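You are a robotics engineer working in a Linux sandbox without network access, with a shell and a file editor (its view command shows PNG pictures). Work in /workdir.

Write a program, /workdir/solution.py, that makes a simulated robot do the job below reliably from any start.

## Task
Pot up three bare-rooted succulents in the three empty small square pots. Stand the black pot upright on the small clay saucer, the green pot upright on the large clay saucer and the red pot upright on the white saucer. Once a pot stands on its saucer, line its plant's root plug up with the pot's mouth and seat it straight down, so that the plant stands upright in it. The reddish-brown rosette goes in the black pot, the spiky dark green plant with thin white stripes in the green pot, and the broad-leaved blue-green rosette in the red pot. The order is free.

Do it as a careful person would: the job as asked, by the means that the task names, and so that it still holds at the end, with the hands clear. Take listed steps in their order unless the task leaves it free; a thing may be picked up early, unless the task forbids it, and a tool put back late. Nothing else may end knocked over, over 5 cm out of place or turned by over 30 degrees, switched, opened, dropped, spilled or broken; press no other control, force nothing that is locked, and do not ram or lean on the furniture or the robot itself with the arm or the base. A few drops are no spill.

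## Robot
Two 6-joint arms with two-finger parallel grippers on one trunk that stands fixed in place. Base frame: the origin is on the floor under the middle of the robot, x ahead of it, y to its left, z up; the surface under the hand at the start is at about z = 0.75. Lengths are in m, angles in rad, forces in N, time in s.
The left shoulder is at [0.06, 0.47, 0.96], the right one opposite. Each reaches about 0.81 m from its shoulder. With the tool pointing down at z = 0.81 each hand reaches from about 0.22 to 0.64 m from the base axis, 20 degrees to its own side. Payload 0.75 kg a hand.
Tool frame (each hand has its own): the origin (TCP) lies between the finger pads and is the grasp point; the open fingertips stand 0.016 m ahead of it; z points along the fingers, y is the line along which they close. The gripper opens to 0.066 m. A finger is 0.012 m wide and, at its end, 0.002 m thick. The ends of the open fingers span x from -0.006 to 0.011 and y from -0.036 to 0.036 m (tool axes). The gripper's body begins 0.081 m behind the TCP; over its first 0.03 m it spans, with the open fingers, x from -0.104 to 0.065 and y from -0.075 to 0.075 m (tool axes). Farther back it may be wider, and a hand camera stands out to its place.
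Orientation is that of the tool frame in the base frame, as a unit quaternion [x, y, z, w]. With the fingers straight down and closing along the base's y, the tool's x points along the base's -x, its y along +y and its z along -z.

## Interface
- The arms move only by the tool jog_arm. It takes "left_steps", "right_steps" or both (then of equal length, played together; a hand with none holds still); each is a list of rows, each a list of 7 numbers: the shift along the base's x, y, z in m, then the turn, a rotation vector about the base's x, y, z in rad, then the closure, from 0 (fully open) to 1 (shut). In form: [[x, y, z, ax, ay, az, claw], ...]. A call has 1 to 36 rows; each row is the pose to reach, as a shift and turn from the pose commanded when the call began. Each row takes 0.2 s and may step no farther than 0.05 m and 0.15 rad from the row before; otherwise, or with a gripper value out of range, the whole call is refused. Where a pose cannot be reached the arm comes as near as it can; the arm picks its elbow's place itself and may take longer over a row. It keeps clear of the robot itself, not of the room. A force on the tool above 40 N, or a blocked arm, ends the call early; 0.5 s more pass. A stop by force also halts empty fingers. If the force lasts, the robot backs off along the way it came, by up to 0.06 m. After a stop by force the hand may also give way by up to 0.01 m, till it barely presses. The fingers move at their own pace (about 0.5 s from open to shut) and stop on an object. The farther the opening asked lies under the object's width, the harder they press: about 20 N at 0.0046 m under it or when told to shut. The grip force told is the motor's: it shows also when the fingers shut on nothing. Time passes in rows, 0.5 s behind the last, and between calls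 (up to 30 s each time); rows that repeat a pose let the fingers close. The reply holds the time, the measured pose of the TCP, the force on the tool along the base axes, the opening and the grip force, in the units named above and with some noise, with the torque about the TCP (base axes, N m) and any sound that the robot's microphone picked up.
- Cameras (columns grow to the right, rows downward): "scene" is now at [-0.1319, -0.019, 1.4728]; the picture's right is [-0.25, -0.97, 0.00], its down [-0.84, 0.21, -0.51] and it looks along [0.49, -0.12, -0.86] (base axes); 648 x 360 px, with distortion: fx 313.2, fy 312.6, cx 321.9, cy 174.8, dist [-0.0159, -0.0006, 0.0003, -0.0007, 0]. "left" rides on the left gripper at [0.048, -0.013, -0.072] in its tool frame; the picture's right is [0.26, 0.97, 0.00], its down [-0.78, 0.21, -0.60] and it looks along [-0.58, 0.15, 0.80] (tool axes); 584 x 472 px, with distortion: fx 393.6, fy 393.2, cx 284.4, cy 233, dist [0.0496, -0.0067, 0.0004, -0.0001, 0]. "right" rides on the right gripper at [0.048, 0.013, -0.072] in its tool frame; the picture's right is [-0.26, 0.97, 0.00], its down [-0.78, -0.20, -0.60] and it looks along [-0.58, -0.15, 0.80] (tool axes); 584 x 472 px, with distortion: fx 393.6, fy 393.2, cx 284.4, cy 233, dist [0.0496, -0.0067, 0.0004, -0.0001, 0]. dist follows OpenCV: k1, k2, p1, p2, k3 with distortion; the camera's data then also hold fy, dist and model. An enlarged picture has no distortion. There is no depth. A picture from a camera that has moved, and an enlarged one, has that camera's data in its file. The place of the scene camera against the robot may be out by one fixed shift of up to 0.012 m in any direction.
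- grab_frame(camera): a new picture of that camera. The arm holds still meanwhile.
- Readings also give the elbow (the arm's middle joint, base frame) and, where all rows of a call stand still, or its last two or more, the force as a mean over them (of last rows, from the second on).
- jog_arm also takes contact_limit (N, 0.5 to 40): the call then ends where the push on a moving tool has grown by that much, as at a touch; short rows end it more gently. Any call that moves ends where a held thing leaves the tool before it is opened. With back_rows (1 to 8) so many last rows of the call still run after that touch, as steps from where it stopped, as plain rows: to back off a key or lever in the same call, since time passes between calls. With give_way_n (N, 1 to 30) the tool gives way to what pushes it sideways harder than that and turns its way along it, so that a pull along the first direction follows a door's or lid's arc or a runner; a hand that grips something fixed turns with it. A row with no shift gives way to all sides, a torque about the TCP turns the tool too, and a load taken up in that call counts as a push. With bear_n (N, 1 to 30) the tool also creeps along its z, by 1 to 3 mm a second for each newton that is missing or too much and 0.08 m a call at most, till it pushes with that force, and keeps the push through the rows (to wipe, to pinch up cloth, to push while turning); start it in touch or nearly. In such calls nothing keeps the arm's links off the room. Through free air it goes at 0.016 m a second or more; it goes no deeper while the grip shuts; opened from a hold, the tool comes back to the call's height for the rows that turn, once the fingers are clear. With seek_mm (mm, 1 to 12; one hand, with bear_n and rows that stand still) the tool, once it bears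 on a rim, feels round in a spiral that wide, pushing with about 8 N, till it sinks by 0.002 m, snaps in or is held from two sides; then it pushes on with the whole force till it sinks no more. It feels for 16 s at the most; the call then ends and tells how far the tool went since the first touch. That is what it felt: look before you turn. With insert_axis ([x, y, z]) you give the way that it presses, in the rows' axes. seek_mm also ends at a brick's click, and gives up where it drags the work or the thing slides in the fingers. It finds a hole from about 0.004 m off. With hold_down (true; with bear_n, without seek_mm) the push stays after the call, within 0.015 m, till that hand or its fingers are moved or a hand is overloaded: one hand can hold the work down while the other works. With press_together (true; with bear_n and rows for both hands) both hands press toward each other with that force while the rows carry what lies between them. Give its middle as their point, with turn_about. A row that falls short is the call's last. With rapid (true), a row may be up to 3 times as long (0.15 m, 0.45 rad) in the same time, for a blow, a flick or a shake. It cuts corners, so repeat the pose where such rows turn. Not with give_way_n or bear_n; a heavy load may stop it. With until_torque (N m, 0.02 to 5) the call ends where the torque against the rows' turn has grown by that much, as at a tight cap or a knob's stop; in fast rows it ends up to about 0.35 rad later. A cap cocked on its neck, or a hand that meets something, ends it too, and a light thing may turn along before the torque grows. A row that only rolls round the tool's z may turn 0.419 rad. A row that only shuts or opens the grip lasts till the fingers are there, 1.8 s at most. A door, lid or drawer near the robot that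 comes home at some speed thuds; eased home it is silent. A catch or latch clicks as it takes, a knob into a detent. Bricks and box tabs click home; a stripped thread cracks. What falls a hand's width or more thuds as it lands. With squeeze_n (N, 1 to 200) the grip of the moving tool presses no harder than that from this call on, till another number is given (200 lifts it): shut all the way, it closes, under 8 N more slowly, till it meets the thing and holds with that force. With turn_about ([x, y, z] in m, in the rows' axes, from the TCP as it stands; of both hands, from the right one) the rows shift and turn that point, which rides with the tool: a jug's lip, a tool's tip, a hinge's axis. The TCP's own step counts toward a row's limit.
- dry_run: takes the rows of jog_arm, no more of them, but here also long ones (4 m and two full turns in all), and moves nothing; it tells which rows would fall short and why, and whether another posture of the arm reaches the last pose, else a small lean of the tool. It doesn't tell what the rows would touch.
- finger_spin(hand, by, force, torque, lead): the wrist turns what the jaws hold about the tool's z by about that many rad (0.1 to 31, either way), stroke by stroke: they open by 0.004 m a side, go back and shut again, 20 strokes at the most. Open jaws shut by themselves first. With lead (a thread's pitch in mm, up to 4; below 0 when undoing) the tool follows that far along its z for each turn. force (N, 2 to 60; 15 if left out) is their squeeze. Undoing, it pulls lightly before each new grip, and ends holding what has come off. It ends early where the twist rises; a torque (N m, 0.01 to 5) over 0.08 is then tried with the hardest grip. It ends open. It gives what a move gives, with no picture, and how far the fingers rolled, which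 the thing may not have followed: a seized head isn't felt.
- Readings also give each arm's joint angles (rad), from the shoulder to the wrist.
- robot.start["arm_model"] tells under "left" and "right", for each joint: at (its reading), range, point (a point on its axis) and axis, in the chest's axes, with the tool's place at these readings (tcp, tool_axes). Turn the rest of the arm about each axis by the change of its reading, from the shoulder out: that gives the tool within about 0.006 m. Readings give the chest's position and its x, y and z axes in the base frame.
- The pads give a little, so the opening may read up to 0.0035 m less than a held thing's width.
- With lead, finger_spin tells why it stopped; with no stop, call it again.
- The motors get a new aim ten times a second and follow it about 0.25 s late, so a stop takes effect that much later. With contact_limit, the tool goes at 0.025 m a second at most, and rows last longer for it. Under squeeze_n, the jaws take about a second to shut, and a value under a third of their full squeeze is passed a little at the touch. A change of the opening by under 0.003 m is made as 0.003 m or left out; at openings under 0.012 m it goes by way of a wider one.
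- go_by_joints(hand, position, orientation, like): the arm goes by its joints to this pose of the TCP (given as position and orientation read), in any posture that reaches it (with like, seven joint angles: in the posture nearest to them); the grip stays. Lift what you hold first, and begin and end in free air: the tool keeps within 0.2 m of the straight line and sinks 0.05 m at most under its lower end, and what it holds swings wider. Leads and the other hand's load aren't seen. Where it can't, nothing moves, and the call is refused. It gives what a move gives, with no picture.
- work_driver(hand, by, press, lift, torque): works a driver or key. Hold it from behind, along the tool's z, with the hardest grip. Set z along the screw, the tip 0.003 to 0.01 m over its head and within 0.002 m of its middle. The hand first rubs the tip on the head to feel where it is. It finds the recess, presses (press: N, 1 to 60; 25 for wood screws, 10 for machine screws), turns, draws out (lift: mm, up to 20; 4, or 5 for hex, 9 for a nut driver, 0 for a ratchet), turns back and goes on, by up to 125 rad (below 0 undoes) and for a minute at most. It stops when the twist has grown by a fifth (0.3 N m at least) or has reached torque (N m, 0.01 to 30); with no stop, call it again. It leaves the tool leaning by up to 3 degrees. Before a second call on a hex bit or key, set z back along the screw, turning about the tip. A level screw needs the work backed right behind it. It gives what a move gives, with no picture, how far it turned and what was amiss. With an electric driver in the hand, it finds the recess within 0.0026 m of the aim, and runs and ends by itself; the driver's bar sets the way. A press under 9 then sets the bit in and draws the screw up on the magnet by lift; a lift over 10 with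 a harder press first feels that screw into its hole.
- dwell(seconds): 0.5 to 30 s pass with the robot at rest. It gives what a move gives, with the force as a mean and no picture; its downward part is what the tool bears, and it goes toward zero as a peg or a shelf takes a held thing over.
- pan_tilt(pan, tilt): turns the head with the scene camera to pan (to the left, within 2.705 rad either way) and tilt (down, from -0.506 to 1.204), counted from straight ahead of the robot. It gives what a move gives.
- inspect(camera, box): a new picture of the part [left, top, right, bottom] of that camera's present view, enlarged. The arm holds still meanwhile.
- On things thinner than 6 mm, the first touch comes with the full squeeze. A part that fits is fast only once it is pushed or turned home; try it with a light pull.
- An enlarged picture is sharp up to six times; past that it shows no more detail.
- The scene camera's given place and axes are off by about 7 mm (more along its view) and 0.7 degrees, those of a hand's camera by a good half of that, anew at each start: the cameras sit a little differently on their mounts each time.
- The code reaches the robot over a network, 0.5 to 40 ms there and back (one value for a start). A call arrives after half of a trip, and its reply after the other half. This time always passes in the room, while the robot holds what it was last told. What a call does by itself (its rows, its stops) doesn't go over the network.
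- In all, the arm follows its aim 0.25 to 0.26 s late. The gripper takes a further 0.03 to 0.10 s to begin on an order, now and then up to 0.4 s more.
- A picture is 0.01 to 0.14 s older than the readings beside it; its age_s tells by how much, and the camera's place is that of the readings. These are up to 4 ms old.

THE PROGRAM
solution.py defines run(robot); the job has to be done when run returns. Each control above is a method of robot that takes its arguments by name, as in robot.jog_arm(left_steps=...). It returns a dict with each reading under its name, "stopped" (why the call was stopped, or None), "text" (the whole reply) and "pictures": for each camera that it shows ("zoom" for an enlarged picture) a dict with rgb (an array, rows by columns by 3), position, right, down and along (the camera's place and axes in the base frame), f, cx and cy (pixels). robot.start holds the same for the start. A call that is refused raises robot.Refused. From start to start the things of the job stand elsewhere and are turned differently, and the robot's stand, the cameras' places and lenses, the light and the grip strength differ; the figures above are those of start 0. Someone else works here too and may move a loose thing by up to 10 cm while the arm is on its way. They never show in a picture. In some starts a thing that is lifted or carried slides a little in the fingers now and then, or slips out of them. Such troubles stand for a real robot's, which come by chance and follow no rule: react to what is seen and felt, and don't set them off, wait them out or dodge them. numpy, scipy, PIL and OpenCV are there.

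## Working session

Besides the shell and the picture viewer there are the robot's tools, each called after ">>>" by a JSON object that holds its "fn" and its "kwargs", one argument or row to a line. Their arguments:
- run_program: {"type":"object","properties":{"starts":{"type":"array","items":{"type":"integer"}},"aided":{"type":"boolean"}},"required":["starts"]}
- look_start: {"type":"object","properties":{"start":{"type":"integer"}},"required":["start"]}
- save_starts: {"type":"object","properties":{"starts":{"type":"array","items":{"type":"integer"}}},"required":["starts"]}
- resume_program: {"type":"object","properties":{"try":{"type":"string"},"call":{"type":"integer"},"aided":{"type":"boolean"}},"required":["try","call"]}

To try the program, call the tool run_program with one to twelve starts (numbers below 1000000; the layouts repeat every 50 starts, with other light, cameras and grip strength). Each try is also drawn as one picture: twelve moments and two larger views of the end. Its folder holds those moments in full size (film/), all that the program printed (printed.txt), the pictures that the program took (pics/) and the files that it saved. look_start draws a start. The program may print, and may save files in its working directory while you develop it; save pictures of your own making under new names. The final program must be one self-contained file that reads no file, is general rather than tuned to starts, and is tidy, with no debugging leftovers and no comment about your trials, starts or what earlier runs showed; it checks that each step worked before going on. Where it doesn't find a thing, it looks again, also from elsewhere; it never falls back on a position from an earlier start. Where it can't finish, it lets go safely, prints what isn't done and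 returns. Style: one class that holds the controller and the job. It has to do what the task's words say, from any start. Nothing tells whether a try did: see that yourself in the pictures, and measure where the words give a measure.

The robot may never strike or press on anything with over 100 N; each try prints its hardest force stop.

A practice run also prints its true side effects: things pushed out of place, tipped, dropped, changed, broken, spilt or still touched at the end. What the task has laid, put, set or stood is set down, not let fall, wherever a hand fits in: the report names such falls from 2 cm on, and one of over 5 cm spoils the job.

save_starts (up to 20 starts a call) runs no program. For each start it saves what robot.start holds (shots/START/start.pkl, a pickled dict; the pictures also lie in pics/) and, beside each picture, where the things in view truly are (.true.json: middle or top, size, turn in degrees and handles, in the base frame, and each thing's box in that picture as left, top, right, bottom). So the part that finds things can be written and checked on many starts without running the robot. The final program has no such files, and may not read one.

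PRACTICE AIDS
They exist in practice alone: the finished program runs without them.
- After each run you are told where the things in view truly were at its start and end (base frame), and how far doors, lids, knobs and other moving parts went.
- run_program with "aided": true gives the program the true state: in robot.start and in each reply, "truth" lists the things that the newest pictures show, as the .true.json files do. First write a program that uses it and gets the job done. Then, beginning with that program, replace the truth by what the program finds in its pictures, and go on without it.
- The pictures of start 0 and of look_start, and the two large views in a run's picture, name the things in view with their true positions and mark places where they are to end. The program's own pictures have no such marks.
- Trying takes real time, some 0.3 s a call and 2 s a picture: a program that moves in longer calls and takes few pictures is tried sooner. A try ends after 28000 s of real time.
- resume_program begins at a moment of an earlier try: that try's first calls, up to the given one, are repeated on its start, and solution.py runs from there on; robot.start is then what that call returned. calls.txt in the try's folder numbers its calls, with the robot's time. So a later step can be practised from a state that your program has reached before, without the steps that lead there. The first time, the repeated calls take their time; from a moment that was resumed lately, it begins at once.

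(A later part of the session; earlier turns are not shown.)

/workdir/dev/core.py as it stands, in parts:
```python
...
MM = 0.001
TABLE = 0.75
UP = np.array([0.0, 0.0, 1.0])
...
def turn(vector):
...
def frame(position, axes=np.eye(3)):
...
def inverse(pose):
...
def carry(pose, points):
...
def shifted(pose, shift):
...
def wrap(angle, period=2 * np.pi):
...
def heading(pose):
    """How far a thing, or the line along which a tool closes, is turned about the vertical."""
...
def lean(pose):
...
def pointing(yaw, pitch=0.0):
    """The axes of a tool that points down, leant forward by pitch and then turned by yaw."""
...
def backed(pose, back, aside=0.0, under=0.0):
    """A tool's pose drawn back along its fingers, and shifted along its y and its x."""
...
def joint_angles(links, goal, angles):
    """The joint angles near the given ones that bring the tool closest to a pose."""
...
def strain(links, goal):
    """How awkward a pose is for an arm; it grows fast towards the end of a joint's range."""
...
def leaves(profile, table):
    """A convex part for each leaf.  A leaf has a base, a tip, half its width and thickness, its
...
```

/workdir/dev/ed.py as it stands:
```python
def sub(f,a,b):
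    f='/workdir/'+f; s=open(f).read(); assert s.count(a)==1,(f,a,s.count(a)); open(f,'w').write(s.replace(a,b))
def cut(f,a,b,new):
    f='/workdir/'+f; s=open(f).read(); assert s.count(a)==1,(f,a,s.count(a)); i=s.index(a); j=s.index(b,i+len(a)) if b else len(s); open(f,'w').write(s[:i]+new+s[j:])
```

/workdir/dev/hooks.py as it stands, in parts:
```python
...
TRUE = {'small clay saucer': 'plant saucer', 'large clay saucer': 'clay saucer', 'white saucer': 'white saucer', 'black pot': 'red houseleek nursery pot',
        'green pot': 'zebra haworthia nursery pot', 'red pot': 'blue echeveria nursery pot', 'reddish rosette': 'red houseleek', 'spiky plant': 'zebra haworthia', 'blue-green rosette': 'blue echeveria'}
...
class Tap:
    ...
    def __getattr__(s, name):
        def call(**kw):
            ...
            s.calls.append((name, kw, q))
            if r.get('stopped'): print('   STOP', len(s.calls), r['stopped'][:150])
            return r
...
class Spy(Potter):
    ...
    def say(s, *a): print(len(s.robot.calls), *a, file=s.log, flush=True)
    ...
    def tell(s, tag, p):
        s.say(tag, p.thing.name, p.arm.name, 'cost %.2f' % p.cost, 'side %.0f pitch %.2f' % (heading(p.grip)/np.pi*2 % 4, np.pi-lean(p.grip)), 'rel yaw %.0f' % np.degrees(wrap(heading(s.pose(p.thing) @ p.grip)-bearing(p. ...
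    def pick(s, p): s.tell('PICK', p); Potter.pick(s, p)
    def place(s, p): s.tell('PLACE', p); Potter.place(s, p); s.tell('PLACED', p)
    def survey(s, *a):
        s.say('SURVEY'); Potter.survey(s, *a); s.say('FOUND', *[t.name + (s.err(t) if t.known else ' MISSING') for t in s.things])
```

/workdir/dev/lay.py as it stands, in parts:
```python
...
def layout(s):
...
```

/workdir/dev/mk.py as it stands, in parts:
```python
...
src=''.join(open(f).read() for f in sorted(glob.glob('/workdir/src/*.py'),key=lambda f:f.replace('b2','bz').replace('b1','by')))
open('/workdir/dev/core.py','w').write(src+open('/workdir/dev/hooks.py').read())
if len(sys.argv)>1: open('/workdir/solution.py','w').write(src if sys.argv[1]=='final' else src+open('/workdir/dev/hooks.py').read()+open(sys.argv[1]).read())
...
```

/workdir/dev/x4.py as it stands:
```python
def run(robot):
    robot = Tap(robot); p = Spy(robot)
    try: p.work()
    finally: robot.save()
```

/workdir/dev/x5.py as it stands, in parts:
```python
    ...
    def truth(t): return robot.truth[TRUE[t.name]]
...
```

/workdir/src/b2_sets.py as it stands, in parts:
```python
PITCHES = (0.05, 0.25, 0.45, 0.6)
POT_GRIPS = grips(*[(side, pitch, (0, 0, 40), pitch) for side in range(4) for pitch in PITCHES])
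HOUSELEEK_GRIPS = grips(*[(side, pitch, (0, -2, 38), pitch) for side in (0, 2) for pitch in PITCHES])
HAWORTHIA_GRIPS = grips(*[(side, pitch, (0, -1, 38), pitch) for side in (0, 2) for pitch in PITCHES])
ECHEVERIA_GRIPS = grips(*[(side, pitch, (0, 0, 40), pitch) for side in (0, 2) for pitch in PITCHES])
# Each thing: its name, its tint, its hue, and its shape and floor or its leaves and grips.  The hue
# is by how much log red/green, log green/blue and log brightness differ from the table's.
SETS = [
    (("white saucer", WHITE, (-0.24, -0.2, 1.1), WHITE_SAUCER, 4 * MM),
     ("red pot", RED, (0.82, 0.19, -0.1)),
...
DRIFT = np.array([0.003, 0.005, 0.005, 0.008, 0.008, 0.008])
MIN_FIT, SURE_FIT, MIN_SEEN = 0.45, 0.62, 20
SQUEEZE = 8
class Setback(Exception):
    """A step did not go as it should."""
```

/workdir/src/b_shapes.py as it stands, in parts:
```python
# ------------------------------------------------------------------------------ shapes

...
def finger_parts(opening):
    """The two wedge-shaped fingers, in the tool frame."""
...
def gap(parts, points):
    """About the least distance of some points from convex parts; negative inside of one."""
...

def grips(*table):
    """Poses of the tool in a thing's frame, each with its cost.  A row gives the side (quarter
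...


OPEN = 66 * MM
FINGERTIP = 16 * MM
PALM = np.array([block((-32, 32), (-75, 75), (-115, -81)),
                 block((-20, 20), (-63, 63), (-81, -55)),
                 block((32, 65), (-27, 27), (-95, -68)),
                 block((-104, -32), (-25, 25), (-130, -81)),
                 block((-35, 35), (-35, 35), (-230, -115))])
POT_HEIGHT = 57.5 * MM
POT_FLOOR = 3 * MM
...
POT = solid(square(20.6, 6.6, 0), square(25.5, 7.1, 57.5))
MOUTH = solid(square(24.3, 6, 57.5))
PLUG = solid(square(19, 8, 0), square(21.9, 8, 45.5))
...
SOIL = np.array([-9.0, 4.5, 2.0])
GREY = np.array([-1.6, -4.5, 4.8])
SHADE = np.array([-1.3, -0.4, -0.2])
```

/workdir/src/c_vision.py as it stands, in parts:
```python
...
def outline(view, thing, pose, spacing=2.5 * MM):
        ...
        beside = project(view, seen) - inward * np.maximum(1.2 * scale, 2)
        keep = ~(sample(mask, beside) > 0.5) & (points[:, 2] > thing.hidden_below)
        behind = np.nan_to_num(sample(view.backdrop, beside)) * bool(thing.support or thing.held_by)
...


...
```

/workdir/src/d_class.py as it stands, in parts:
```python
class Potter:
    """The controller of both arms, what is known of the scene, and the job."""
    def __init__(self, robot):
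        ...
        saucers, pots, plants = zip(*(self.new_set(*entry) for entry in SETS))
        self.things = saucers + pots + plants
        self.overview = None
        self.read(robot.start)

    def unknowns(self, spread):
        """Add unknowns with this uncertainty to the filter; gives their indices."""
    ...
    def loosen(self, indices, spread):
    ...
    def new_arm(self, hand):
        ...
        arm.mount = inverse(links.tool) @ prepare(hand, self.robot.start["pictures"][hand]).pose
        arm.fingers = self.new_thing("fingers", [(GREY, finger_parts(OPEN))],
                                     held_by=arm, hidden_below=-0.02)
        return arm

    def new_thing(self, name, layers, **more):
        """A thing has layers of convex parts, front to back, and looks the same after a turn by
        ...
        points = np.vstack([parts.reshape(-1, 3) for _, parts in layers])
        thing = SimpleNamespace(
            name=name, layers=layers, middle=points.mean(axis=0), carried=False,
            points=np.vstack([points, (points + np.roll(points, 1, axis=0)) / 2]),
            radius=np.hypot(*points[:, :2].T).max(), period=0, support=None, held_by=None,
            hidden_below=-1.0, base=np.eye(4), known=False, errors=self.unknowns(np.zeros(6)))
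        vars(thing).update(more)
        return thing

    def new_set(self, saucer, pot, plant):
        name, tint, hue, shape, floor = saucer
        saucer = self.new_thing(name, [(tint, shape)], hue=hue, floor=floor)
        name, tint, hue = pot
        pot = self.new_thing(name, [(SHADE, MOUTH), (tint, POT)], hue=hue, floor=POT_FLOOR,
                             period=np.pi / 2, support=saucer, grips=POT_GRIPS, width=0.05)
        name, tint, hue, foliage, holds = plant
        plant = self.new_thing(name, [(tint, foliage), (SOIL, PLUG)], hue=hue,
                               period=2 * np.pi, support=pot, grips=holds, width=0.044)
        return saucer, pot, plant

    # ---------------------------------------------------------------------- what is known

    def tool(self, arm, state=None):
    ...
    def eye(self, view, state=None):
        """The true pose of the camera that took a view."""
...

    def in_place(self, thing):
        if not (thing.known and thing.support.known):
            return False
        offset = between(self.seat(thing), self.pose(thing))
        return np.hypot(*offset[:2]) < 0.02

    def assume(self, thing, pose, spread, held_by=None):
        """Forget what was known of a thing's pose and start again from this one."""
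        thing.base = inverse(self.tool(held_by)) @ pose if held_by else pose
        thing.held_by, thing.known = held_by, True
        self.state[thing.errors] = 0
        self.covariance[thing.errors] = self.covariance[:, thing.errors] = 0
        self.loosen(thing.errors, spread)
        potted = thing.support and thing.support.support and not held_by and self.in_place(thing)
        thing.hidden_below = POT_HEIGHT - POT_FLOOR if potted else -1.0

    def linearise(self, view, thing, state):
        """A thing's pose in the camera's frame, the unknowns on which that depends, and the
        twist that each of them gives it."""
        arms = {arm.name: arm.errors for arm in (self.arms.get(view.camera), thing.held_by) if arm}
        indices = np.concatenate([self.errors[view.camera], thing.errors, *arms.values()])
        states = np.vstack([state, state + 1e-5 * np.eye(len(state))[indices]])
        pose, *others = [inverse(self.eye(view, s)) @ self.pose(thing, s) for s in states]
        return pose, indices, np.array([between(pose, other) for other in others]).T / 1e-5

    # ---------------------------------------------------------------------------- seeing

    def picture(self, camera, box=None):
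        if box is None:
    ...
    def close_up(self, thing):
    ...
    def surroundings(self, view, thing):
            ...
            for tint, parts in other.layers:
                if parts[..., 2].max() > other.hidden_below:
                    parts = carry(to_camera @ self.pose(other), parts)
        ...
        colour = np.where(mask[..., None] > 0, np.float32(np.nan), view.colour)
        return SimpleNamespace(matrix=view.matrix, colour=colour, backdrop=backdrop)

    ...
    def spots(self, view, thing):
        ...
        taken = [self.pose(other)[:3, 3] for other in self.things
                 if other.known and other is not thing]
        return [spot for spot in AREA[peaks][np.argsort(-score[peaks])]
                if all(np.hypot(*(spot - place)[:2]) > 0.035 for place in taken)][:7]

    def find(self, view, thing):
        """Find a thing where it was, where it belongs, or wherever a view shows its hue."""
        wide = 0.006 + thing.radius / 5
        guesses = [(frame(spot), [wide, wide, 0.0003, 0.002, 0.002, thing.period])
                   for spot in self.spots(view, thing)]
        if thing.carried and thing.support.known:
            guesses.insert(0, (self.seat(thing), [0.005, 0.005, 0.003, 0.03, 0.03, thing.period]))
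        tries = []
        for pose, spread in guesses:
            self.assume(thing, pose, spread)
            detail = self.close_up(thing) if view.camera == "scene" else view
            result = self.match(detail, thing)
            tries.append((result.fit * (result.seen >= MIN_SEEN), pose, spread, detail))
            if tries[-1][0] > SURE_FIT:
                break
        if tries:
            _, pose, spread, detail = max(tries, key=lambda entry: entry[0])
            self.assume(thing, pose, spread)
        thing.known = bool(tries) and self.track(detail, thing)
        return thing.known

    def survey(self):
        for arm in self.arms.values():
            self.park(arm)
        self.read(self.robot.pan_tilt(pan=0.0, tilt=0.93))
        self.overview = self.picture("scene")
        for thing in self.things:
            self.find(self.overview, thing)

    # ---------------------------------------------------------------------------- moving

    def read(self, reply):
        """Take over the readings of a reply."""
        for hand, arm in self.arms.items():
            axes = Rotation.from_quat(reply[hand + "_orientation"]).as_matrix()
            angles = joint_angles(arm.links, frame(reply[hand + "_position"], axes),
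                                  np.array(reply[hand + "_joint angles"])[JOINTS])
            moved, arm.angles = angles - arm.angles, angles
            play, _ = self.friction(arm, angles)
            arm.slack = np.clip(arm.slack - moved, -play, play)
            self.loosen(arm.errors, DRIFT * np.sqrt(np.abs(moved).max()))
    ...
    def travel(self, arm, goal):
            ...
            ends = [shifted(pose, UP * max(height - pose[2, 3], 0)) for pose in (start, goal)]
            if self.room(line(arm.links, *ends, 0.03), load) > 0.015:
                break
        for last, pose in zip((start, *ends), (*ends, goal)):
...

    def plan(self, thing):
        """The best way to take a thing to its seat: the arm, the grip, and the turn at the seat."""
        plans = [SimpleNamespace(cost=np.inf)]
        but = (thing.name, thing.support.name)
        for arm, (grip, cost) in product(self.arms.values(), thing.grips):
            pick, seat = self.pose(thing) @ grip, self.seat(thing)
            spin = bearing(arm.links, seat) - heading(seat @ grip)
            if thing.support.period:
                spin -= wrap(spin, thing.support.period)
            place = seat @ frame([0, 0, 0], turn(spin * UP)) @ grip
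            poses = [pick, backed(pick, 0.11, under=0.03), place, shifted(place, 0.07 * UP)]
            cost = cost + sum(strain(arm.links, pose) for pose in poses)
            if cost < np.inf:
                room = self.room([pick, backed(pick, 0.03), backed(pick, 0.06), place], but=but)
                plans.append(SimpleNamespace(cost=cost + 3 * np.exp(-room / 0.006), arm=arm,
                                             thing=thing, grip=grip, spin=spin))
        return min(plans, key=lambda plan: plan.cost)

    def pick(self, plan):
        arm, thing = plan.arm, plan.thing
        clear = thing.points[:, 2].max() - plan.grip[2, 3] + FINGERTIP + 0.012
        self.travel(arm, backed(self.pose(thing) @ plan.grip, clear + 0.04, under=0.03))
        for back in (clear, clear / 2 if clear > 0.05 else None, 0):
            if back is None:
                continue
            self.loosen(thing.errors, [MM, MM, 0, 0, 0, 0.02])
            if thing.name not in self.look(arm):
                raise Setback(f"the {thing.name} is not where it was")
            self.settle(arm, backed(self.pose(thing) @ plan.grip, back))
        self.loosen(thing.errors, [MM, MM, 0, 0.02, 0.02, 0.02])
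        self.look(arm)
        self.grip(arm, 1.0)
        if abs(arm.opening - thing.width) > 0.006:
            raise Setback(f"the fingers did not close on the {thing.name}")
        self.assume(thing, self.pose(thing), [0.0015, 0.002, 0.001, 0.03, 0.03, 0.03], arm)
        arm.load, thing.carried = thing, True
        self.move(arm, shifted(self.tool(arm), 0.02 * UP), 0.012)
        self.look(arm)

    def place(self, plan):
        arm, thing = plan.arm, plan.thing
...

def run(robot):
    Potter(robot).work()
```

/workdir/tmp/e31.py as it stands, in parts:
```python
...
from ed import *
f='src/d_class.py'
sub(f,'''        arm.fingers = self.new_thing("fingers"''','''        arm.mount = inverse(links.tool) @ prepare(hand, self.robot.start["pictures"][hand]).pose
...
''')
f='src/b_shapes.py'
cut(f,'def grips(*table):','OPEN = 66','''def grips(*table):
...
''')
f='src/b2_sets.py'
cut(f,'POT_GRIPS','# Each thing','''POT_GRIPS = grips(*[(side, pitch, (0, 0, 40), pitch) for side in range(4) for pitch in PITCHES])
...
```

```bash
cd /workdir; python3 - <<'EOF'
import pickle,numpy as np
from types import SimpleNamespace
L=pickle.load(open('dev/leaves.pkl','rb')); Q,V=L['blue-green rosette']; Q[:,:6]+=np.tile([.5,-.7,1.0],2); pickle.dump(L,open('dev/leaves.pkl','wb'))
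EOF
python3 dev/table.py; cat > tmp/e32.py <<'EOF'
import sys; sys.path[:0]=['dev']
from ed import *
f='src/b2_sets.py'
cut(f,'PITCHES = (0.05','# Each thing','''PITCHES = (0.05, 0.25, 0.45, 0.6)
POT_GRIPS = grips(PITCHES, *[(side, (0, 0, 40), 0) for side in range(4)])
# The open fingers have to pass between the leaves, which allows a plant only some grips.
HOUSELEEK_GRIPS = grips(PITCHES, (0, (2, -2.5, 40), 0.5), (1, (2, -2, 40), 0.1),
                        (2, (2, -2, 40), 0.1), (3, (2, 0, 40), 0))
HAWORTHIA_GRIPS = grips(PITCHES[2:], (0, (-3, -3.5, 39), 0.3), (1, (0, -4, 39), 0),
                        (2, (3, -4, 39), 0.3), (3, (0, 3, 39), 0))
ECHEVERIA_GRIPS = grips(PITCHES, (0, (0, -4.5, 41), 0), (2, (2, -3, 41), 0.2))
''')
f='src/b_shapes.py'
cut(f,'def grips(*table):','OPEN = 66','''def grips(pitches, *sides):
    """Poses of the tool in a thing's frame at several leans, each with its cost.  A side has its
    number of quarter turns, the point midway between the fingertips, and its cost."""
    return [(backed(frame(np.multiply(tips, MM), pointing(side * np.pi / 2, pitch)), FINGERTIP),
             cost + pitch ** 2) for pitch in pitches for side, tips, cost in sides]


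''')
f='src/c_vision.py'
sub(f,'points[:, 2] > thing.hidden_below','points[:, 2] > view.hidden_below')
f='src/d_class.py'
sub(f,'''        self.things = saucers + pots + plants
''','''        self.things, self.jobs = saucers + pots + plants, pots + plants
''')
sub(f,'''[(GREY, finger_parts(OPEN))],
                                     held_by=arm, hidden_below=-0.02)''','''[(GREY, finger_parts(OPEN))], held_by=arm)''')
cut(f,'        thing = SimpleNamespace(\n','    # ----------------------------------------------------------------------','''        thing = SimpleNamespace(
            name=name, layers=layers, middle=points.mean(axis=0), top=points[:, 2].max(),
            points=np.vstack([points, (points + np.roll(points, 1, axis=0)) / 2]),
            radius=np.hypot(*points[:, :2].T).max(), period=0, support=None, held_by=None,
            base=np.eye(4), known=False, errors=self.unknowns(np.zeros(6)))
        vars(thing).update(more)
        return thing

    def new_set(self, saucer, pot, plant):
        name, tint, hue, shape, floor = saucer
        saucer = self.new_thing(name, [(tint, shape)], hue=hue, floor=floor)
        name, tint, hue = pot
        pot = self.new_thing(name, [(SHADE, MOUTH), (tint, POT)], hue=hue, floor=POT_FLOOR,
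                             period=np.pi / 2, support=saucer, grips=POT_GRIPS)
        name, tint, hue, foliage, holds = plant
        plant = self.new_thing(name, [(tint, foliage), (SOIL, PLUG)], hue=hue,
                               period=2 * np.pi, support=pot, grips=holds)
        saucer.kin = pot.kin = plant.kin = saucer.name
        return saucer, pot, plant

''')
cut(f,'    def in_place(self, thing):','    def linearise','''    def in_place(self, thing):
        """Whether a thing stands upright where it belongs, and so does its support."""
        if not (thing.known and thing.support):
            return thing.known
        x, y, z = self.pose(thing)[:3, 3] - self.seat(thing)[:3, 3]
        return (self.in_place(thing.support) and np.hypot(x, y) < 0.012 and z < 0.007
                and lean(self.pose(thing)) < 0.15)

    def hidden_below(self, thing):
        """The height in a thing's frame below which its outline is of no use: the part of a
        plug that is in its pot, or the roots of the fingers."""
        if thing.name == "fingers":
            return -0.02
        if thing.support and thing.support.support and thing.support.known:
            x, y, z = self.pose(thing)[:3, 3] - self.pose(thing.support)[:3, 3]
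            if np.hypot(x, y) < 0.02:
                return POT_HEIGHT - z
        return -1.0

    def assume(self, thing, pose, spread, held_by=None):
        """Forget what was known of a thing's pose and start again from this one."""
        thing.base = inverse(self.tool(held_by)) @ pose if held_by else pose
        thing.held_by, thing.known = held_by, True
        self.state[thing.errors] = 0
        self.covariance[thing.errors] = self.covariance[:, thing.errors] = 0
        self.loosen(thing.errors, spread)

''')
sub(f,'parts[..., 2].max() > other.hidden_below','parts[..., 2].max() > self.hidden_below(other)')
sub(f,'''colour=colour, backdrop=backdrop)''','''colour=colour, backdrop=backdrop,
                               hidden_below=self.hidden_below(thing))''')
sub(f,'''                 if other.known and other is not thing]
        return [spot''','''                 if other.known and other.kin != thing.kin]
        return [spot''')
cut(f,'    def find(self, view, thing):','    # ---------------------------------------------------------------------------- moving','''    def find(self, view, thing):
        """Find a thing about where it was, or else wherever a view shows its hue."""
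        def detail():
            return self.close_up(thing) if view.camera == "scene" else view

        if thing.known:
            pose, near = self.pose(thing), detail()
            for spread in ([2, 2, 1, 20, 20, 50], [6, 6, 6, 150, 150, 200]):
                self.assume(thing, pose, np.multiply(spread, MM) * ([1] * 6 if thing.period else [1, 1, 0, 0, 0, 0]))
                if self.track(near, thing):
                    return True
        wide = 0.006 + thing.radius / 5
        spread, tries = [wide, wide, 0.0003, 0.002, 0.002, thing.period], []
        for spot in self.spots(view, thing):
            self.assume(thing, frame(spot), spread)
            near = detail()
            result = self.match(near, thing)
            tries.append((result.fit * (result.seen >= MIN_SEEN), spot, near))
            if tries[-1][0] > SURE_FIT:
                break
        if tries:
            _, spot, near = max(tries, key=lambda entry: entry[0])
            self.assume(thing, frame(spot), spread)
        thing.known = bool(tries) and self.track(near, thing)
        return thing.known

    def survey(self, handled=()):
        """Take the arms out of the way and bring all things up to date.  Those just handled, and
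        those that the overview does not show where they were, get a closer look."""
        for arm in self.arms.values():
            self.park(arm)
        if self.overview is None:
            self.read(self.robot.pan_tilt(pan=0.0, tilt=0.93))
        self.overview = self.picture("scene")
        for thing in self.things:
            if (thing.name in handled or not thing.known
                    or self.match(self.overview, thing).fit < MIN_FIT):
                self.find(self.overview, thing)

''')
sub(f,"> 0.015:\n                break","> 0.02:\n                break")
cut(f,'    def plan(self, thing):','def run(robot)','''    def plan(self, thing):
        """The best way to take a thing to its seat: the arm, the grip, and the turn at the seat."""
        plans = [SimpleNamespace(cost=np.inf)]
        but = (thing.name, thing.support.name)
        for arm, (number, (grip, cost)) in product(self.arms.values(), enumerate(thing.grips)):
            pick, seat = self.pose(thing) @ grip, self.seat(thing)
            spin = bearing(arm.links, seat) - heading(seat @ grip)
            if thing.support.period:
                spin -= wrap(spin, thing.support.period)
            place = seat @ frame([0, 0, 0], turn(spin * UP)) @ grip
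            poses = [pick, backed(pick, 0.11, under=0.03), place, shifted(place, 0.07 * UP)]
            cost = cost + sum(strain(arm.links, pose) for pose in poses)
            if cost < np.inf:
                room = self.room([pick, backed(pick, 0.03), backed(pick, 0.06), place], but=but)
                key = (thing.name, arm.name, number)
                cost += 3 * np.exp(-room / 0.006) + 0.3 * self.failed.count(key)
                plans.append(SimpleNamespace(cost=cost, arm=arm, thing=thing, grip=grip, spin=spin,
                                             key=key, origin=self.pose(thing)))
        return min(plans, key=lambda plan: plan.cost)

    def watch(self, arm, *things):
        """Look with a hand's camera, and insist on seeing the first of these things."""
        for thing in things:
            self.loosen(thing.errors, SLIDE if thing.held_by else SHIFT)
        seen = self.look(arm)
        if things[0].name not in seen:
            raise Setback(f"the {things[0].name} is not where it should be")
        return seen

    def pick(self, plan):
        arm, thing = plan.arm, plan.thing
        clear = thing.top - plan.grip[2, 3] + FINGERTIP + 0.012
        self.travel(arm, backed(self.pose(thing) @ plan.grip, clear + 0.04, under=0.03))
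        for back in (clear, clear - 0.008, 0):
            self.watch(arm, thing)
            self.settle(arm, backed(self.pose(thing) @ plan.grip, back))
        self.watch(arm, thing)
        self.grip(arm, 1.0)
        if not 0.036 < arm.opening < 0.054:
            raise Setback(f"the fingers did not close on the {thing.name}")
        self.assume(thing, self.pose(thing), [0.002, 0.002, 0.001, 0.03, 0.03, 0.03], arm)
        arm.load = thing
        self.move(arm, shifted(self.tool(arm), 0.015 * UP), 0.012)
        self.watch(arm, thing)

    def over(self, arm, site, height):
        """The tool's pose that holds its load upright this high over a site."""
        return shifted(site, height * UP) @ inverse(self.pose(arm.load)) @ self.tool(arm)

    def release(self, arm, site):
        """Open the hand, with the load taken to stand at a site, and draw it back."""
        thing, pose = arm.load, self.pose(arm.load)
        self.grip(arm, 0.0)
        arm.load = None
        self.assume(thing, frame([*pose[:2, 3], site[2, 3]], turn(heading(pose) * UP)), SLIDE)
        self.move(arm, backed(self.tool(arm), thing.top - 0.02), 0.012)

    def place(self, plan):
        arm, thing, support = plan.arm, plan.thing, plan.thing.support

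        def goal(height):
            return self.over(arm, self.seat(thing) @ frame([0, 0, 0], turn(plan.spin * UP)), height)

        rim = support.top - support.floor
        beside = (inverse(goal(0)) @ self.tool(arm))[1, 3]
        self.travel(arm, backed(goal(rim + 0.025), 0, aside=np.copysign(0.06, beside)))
        seen = self.watch(arm, thing, support)
        self.travel(arm, goal(rim + 0.015))
        seen += self.watch(arm, thing, support)
        view = self.close_up(support)
        seen += [item.name for item in (support.support, support, thing)
                 if item and self.track(view, item)]
        if support.name not in seen:
            raise Setback(f"the {support.name} is not where it was")
        self.settle(arm, goal(rim + 0.006))
        self.watch(arm, thing, support)
        if support.support:
            self.settle(arm, goal(rim - 0.008))
            self.watch(arm, thing, support)
            tips = carry(goal(0), finger_parts(arm.opening))[..., 2].min()
            end = max(self.seat(thing)[2, 3] + rim + MM - tips, 0)
        else:
            end = -MM
        self.move(arm, goal(end + 0.006), 0.008)
        self.move(arm, goal(end), 0.008)
        self.release(arm, self.seat(thing))

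    def back_out(self, plan):
        """After a setback: put back what the hand still holds, or else open it and draw it back."""
        arm = plan.arm
        if arm.load and arm.opening > 0.036:
            self.travel(arm, self.over(arm, plan.origin, 0.02))
            self.settle(arm, self.over(arm, plan.origin, 0))
            self.release(arm, plan.origin)
        else:
            self.grip(arm, 0.0)
            if arm.load:
                self.assume(arm.load, frame([*self.pose(arm.load)[:2, 3], TABLE], turn(heading(self.pose(arm.load)) * UP)), SLIDE)
            arm.load = None
            self.move(arm, backed(self.tool(arm), 0.07))

    def work(self):
        self.survey()
        for _ in range(12):
            ready = [thing for thing in self.jobs
                     if thing.known and self.in_place(thing.support) and not self.in_place(thing)]
            plan = min(map(self.plan, ready), key=lambda plan: plan.cost, default=None)
            if plan is None or plan.cost == np.inf:
                break
            try:
                self.pick(plan)
                self.place(plan)
            except Setback as setback:
                print(setback)
                self.failed.append(plan.key)
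                self.back_out(plan)
            self.survey((plan.thing.name, plan.thing.support.name))
        for thing in self.jobs:
            if not self.in_place(thing):
                print(f"Not done: the {thing.name}")


''')
sub(f,"        self.overview = None\n","        self.overview, self.failed = None, []\n")
sub('src/b2_sets.py','MIN_FIT, SURE','''SHIFT = np.array([0.001, 0.001, 0.0003, 0.005, 0.005, 0.02])
SLIDE = np.array([0.0015, 0.0015, 0.0015, 0.03, 0.03, 0.03])
MIN_FIT, SURE''')
f='dev/hooks.py'
sub(f,"robot.truth.get(TRUE[p.thing.name]))","robot.truth.get(TRUE[p.thing.name]))\n    def back_out(s, p): s.tell('BACKOUT', p); Potter.back_out(s, p)\n    def release(s, arm, site):\n        t = arm.load; s.say('RELEASE', s.robot.truth.get(TRUE[t.name])); Potter.release(s, arm, site)")
sub(f,"if r.get('stopped'): print('   STOP', len(s.calls), r['stopped'][:150])","if r.get('stopped'): print('   STOP', len(s.calls), r['stopped'][:90])")
EOF
python3 tmp/e32.py; python3 dev/mk.py dev/x4.py; cat > tmp/t11.py <<'EOF'
import sys; sys.path[:0]=['dev']
from lay import *
from multiprocessing import Pool
def box(t):
    c=np.array(t['centre']); s=np.array(t['size'])/2; g=np.array(list(product(*[np.linspace(-1,1,7)]*3)))*s
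    return g@turn(np.radians(t['yaw'])*UP).T+c
def one(s):
    p=layout(s)
    if not p: return '%d incomplete'%s
    out=[]; others={n:box(t) for n,t in p.T.items() if n not in TRUE.values() and 'size' in t}
    for _ in range(6):
        ready=[t for t in p.jobs if p.in_place(t.support) and not p.in_place(t)]
        pl=min(map(p.plan,ready),key=lambda q:q.cost); t=getattr(pl,'thing',None)
        if t is None: out.append('STUCK'); break
        pick=p.pose(t)@pl.grip; seat=p.seat(t)@frame([0,0,0],turn(pl.spin*UP)); place=seat@pl.grip
        room=p.room([pick,backed(pick,.03),backed(pick,.06),place],but=(t.name,t.support.name))
        cl=min((gap([*finger_parts(OPEN),*PALM],np.vstack([carry(inverse(q),b) for q in (pick,backed(pick,.05),place)])),n) for n,b in others.items())
        el=min(wrap(joint_angles(pl.arm.links,q,pl.arm.links.zero))[2] for q in (pick,place,shifted(place,.07*UP)))
        if pl.cost>1.3 or cl[0]<.04: out.append('%s %.1f %s s%.0f p%.2f room %.0f el %.2f'%(t.name[:5],pl.cost,pl.arm.name[0],heading(pl.grip)/np.pi*2%4,np.pi-lean(pl.grip),room*1e3,el)+(' clutter %.0f %s'%(cl[0]*1e3,cl[1]) if cl[0]<.04 else ''))
        p.assume(t,seat,np.zeros(6))
    return '%d '%s+' | '.join(out)
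if __name__=='__main__':
    for r in Pool(2).imap(one,range(30)):
        if len(r)>4: print(r)
EOF
OMP_NUM_THREADS=1 OPENBLAS_NUM_THREADS=1 python3 tmp/t11.py
```

```text
0 reddi 0.4 l s2 p0.25 room 26 el 1.41 clutter 40 metal scoopmultiprocessing.pool.RemoteTraceback: 
"""
Traceback (most recent call last):
  File "/workdir/tmp/t11.py", line 17, in one
    cl=min((gap([*finger_parts(OPEN),*PALM],np.vstack([carry(inverse(q),b) for q in (pick,backed(pick,.05),place)])),n) for n,b in others.items())
ValueError: min() iterable argument is empty
"""

The above exception was the direct cause of the following exception:

Traceback (most recent call last):
  File "/workdir/tmp/t11.py", line 23, in <module>
    for r in Pool(2).imap(one,range(30)):
             ~~~~~~~~~~~~^^^^^^^^^^^^^^^
ValueError: min() iterable argument is empty
```

```bash
cd /workdir; cat > tmp/t19.py <<'EOF'
import sys; sys.path[:0]=['dev']
from lay import *
T={}
for r in glob.glob('runs/01[2-8]_start*/tap.pkl'):
    start,calls=pickle.load(open(r,'rb')); s=int(r.split('start')[1].split('/')[0])
    for q in [start]+[c[2] for c in calls]:
        for t in q.get('truth',[]):
            if 'centre' in t and t['name'] not in TRUE.values(): T.setdefault(t['name'],{})[s]=t
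for n,d in T.items():
    print(n,next(iter(d.values()))['size'],next(iter(d.values()))['yaw'],{s:t['centre'] for s,t in list(d.items())[:3]})
for s in range(30):
    p=layout(s)
    if p: print(s,[(n[:8],t['centre'][:2]) for n,t in p.T.items() if n not in TRUE.values()][:1],end=' ')
EOF
python3 tmp/t19.py
```

```text
metal scoop [0.219, 0.075, 0.041] 82.0 {12: [0.645, 0.3, 0.771], 3: [0.595, 0.25, 0.771], 2: [0.595, 0.25, 0.771]}
green echeveria [0.072, 0.078, 0.096] -89.0 {12: [0.755, -0.181, 0.801], 2: [0.705, -0.231, 0.801], 4: [0.655, -0.281, 0.801]}
watering jug [0.173, 0.12, 0.145] 110.0 {12: [0.685, 0.585, 0.822], 3: [0.635, 0.535, 0.822], 2: [0.635, 0.535, 0.822]}
spoon [0.189, 0.039, 0.018] -84.0 {3: [0.672, 0.25, 0.759], 4: [0.622, 0.2, 0.759], 9: [0.672, 0.25, 0.759]}
green echeveria nursery pot [0.051, 0.051, 0.058] -89.0 {2: [0.709, -0.229, 0.779], 4: [0.658, -0.279, 0.779], 9: [0.709, -0.229, 0.779]}Traceback (most recent call last):
  File "/workdir/tmp/t19.py", line 10, in <module>
    print(n,next(iter(d.values()))['size'],next(iter(d.values()))['yaw'],{s:t['centre'] for s,t in list(d.items())[:3]})
            ~~~~~~~~~~~~~~~~~~~~~~^^^^^^^^
KeyError: 'size'
```

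```bash
cd /workdir; sed -i "s/print(n,next(iter(d.values()))\['size'\].*/print(n,next(iter(d.values())).get('size'),{s:t['centre'] for s,t in list(d.items())[:2]})/" tmp/t19.py; python3 tmp/t19.py | tail -n +6 | cut -c1-900; python3 tmp/grid.py tmp/g.png 2 1.3 runs/018_start1/pics/00[4-9]_scene.png runs/018_start4/pics/00[4-9]_scene.png
```

```text
plant mister trigger None {4: [0.715, 0.261, 0.93], 1: [0.815, 0.311, 0.93]}
potting mix tub [0.148, 0.148, 0.071] {4: [0.625, -0.015, 0.785], 16: [0.675, 0.035, 0.785]}
coral cactus [0.077, 0.057, 0.1] {4: [0.678, -0.539, 0.772]}
gravel cup [0.076, 0.076, 0.085] {4: [0.715, 0.13, 0.793], 1: [0.815, 0.18, 0.793]}
0 [('metal sc', [0.595, 0.25])] 1 [('metal sc', [0.645, 0.25])] 2 [] 3 [('metal sc', [0.595, 0.25])] 4 [('metal sc', [0.545, 0.2])] 5 [('metal sc', [0.545, 0.3])] 6 [('metal sc', [0.595, 0.25])] 7 [('metal sc', [0.595, 0.25])] 8 [] 9 [] 10 [('green ec', [0.655, -0.231])] 11 [('metal sc', [0.595, 0.2])] 12 [('metal sc', [0.645, 0.3])] 13 [('metal sc', [0.595, 0.3])] 14 [('metal sc', [0.545, 0.25])] 15 [('green ec', [0.655, -0.281])] 16 [('metal sc', [0.595, 0.25])] 17 [('metal sc', [0.545, 0.3])] 19 [('green ec', [0.755, -0.181])] 20 [('metal sc', [0.645, 0.3])] 21 [] 22 [] 23 [('metal sc', [0.595, 0.2])] 24 [('green ec', [0.655, -0.231])] 25 [] 26 [('metal sc', [0.645, 0.3])] 27 [('green ec', [0.655, -0.181])] 28 [('metal sc', [0.545, 0.3])] 
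```

View /workdir/tmp/g.png

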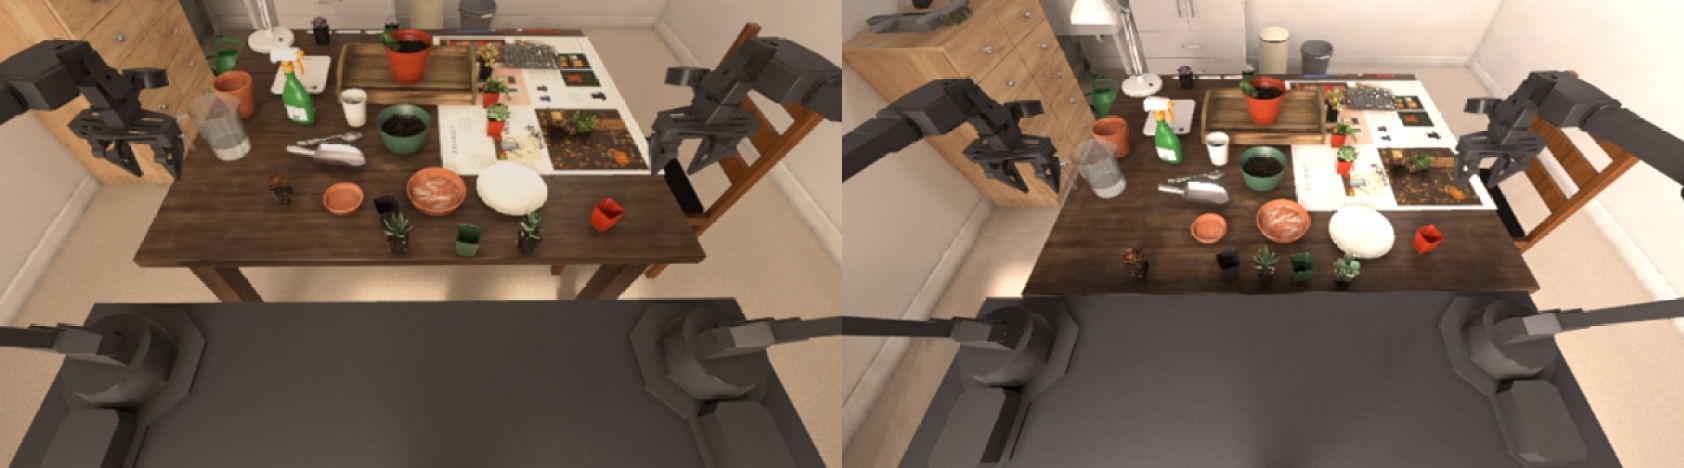

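```bash
cd /workdir; python3 - <<'EOF'
s=open('tmp/t11.py').read()
s=s.replace("others={n:box(t) for n,t in p.T.items() if n not in TRUE.values() and 'size' in t}","""o=np.subtract(p.T['metal scoop']['centre'],[.595,.25,.771]) if 'metal scoop' in p.T else np.subtract(p.T['green echeveria']['centre'],[.705,-.231,.801]) if 'green echeveria' in p.T else np.zeros(3); o[2]=0
    others={n:box(dict(centre=o+c,size=z,yaw=y)) for n,c,z,y in (('jug',[.635,.535,.822],[.173,.12,.145],110),('tub',[.675,.035,.785],[.13,.13,.071],0),('gech',[.705,-.231,.801],[.072,.078,.096],0),('mister',[.765,.31,.85],[.1,.1,.2],0))}""")
open('tmp/t11.py','w').write(s)
EOF
OMP_NUM_THREADS=1 OPENBLAS_NUM_THREADS=1 python3 tmp/t11.py
```

```text
8 green 1.1 r s0 p0.60 room 48 el 1.08 clutter 35 tub | spiky 1.4 r s0 p0.60 room 30 el 1.10 clutter 33 tub
12 green 17.1 l s2 p0.45 room -10 el 0.90
18 incomplete
19 green 1.3 r s1 p0.60 room 39 el 0.95
29 incomplete
```

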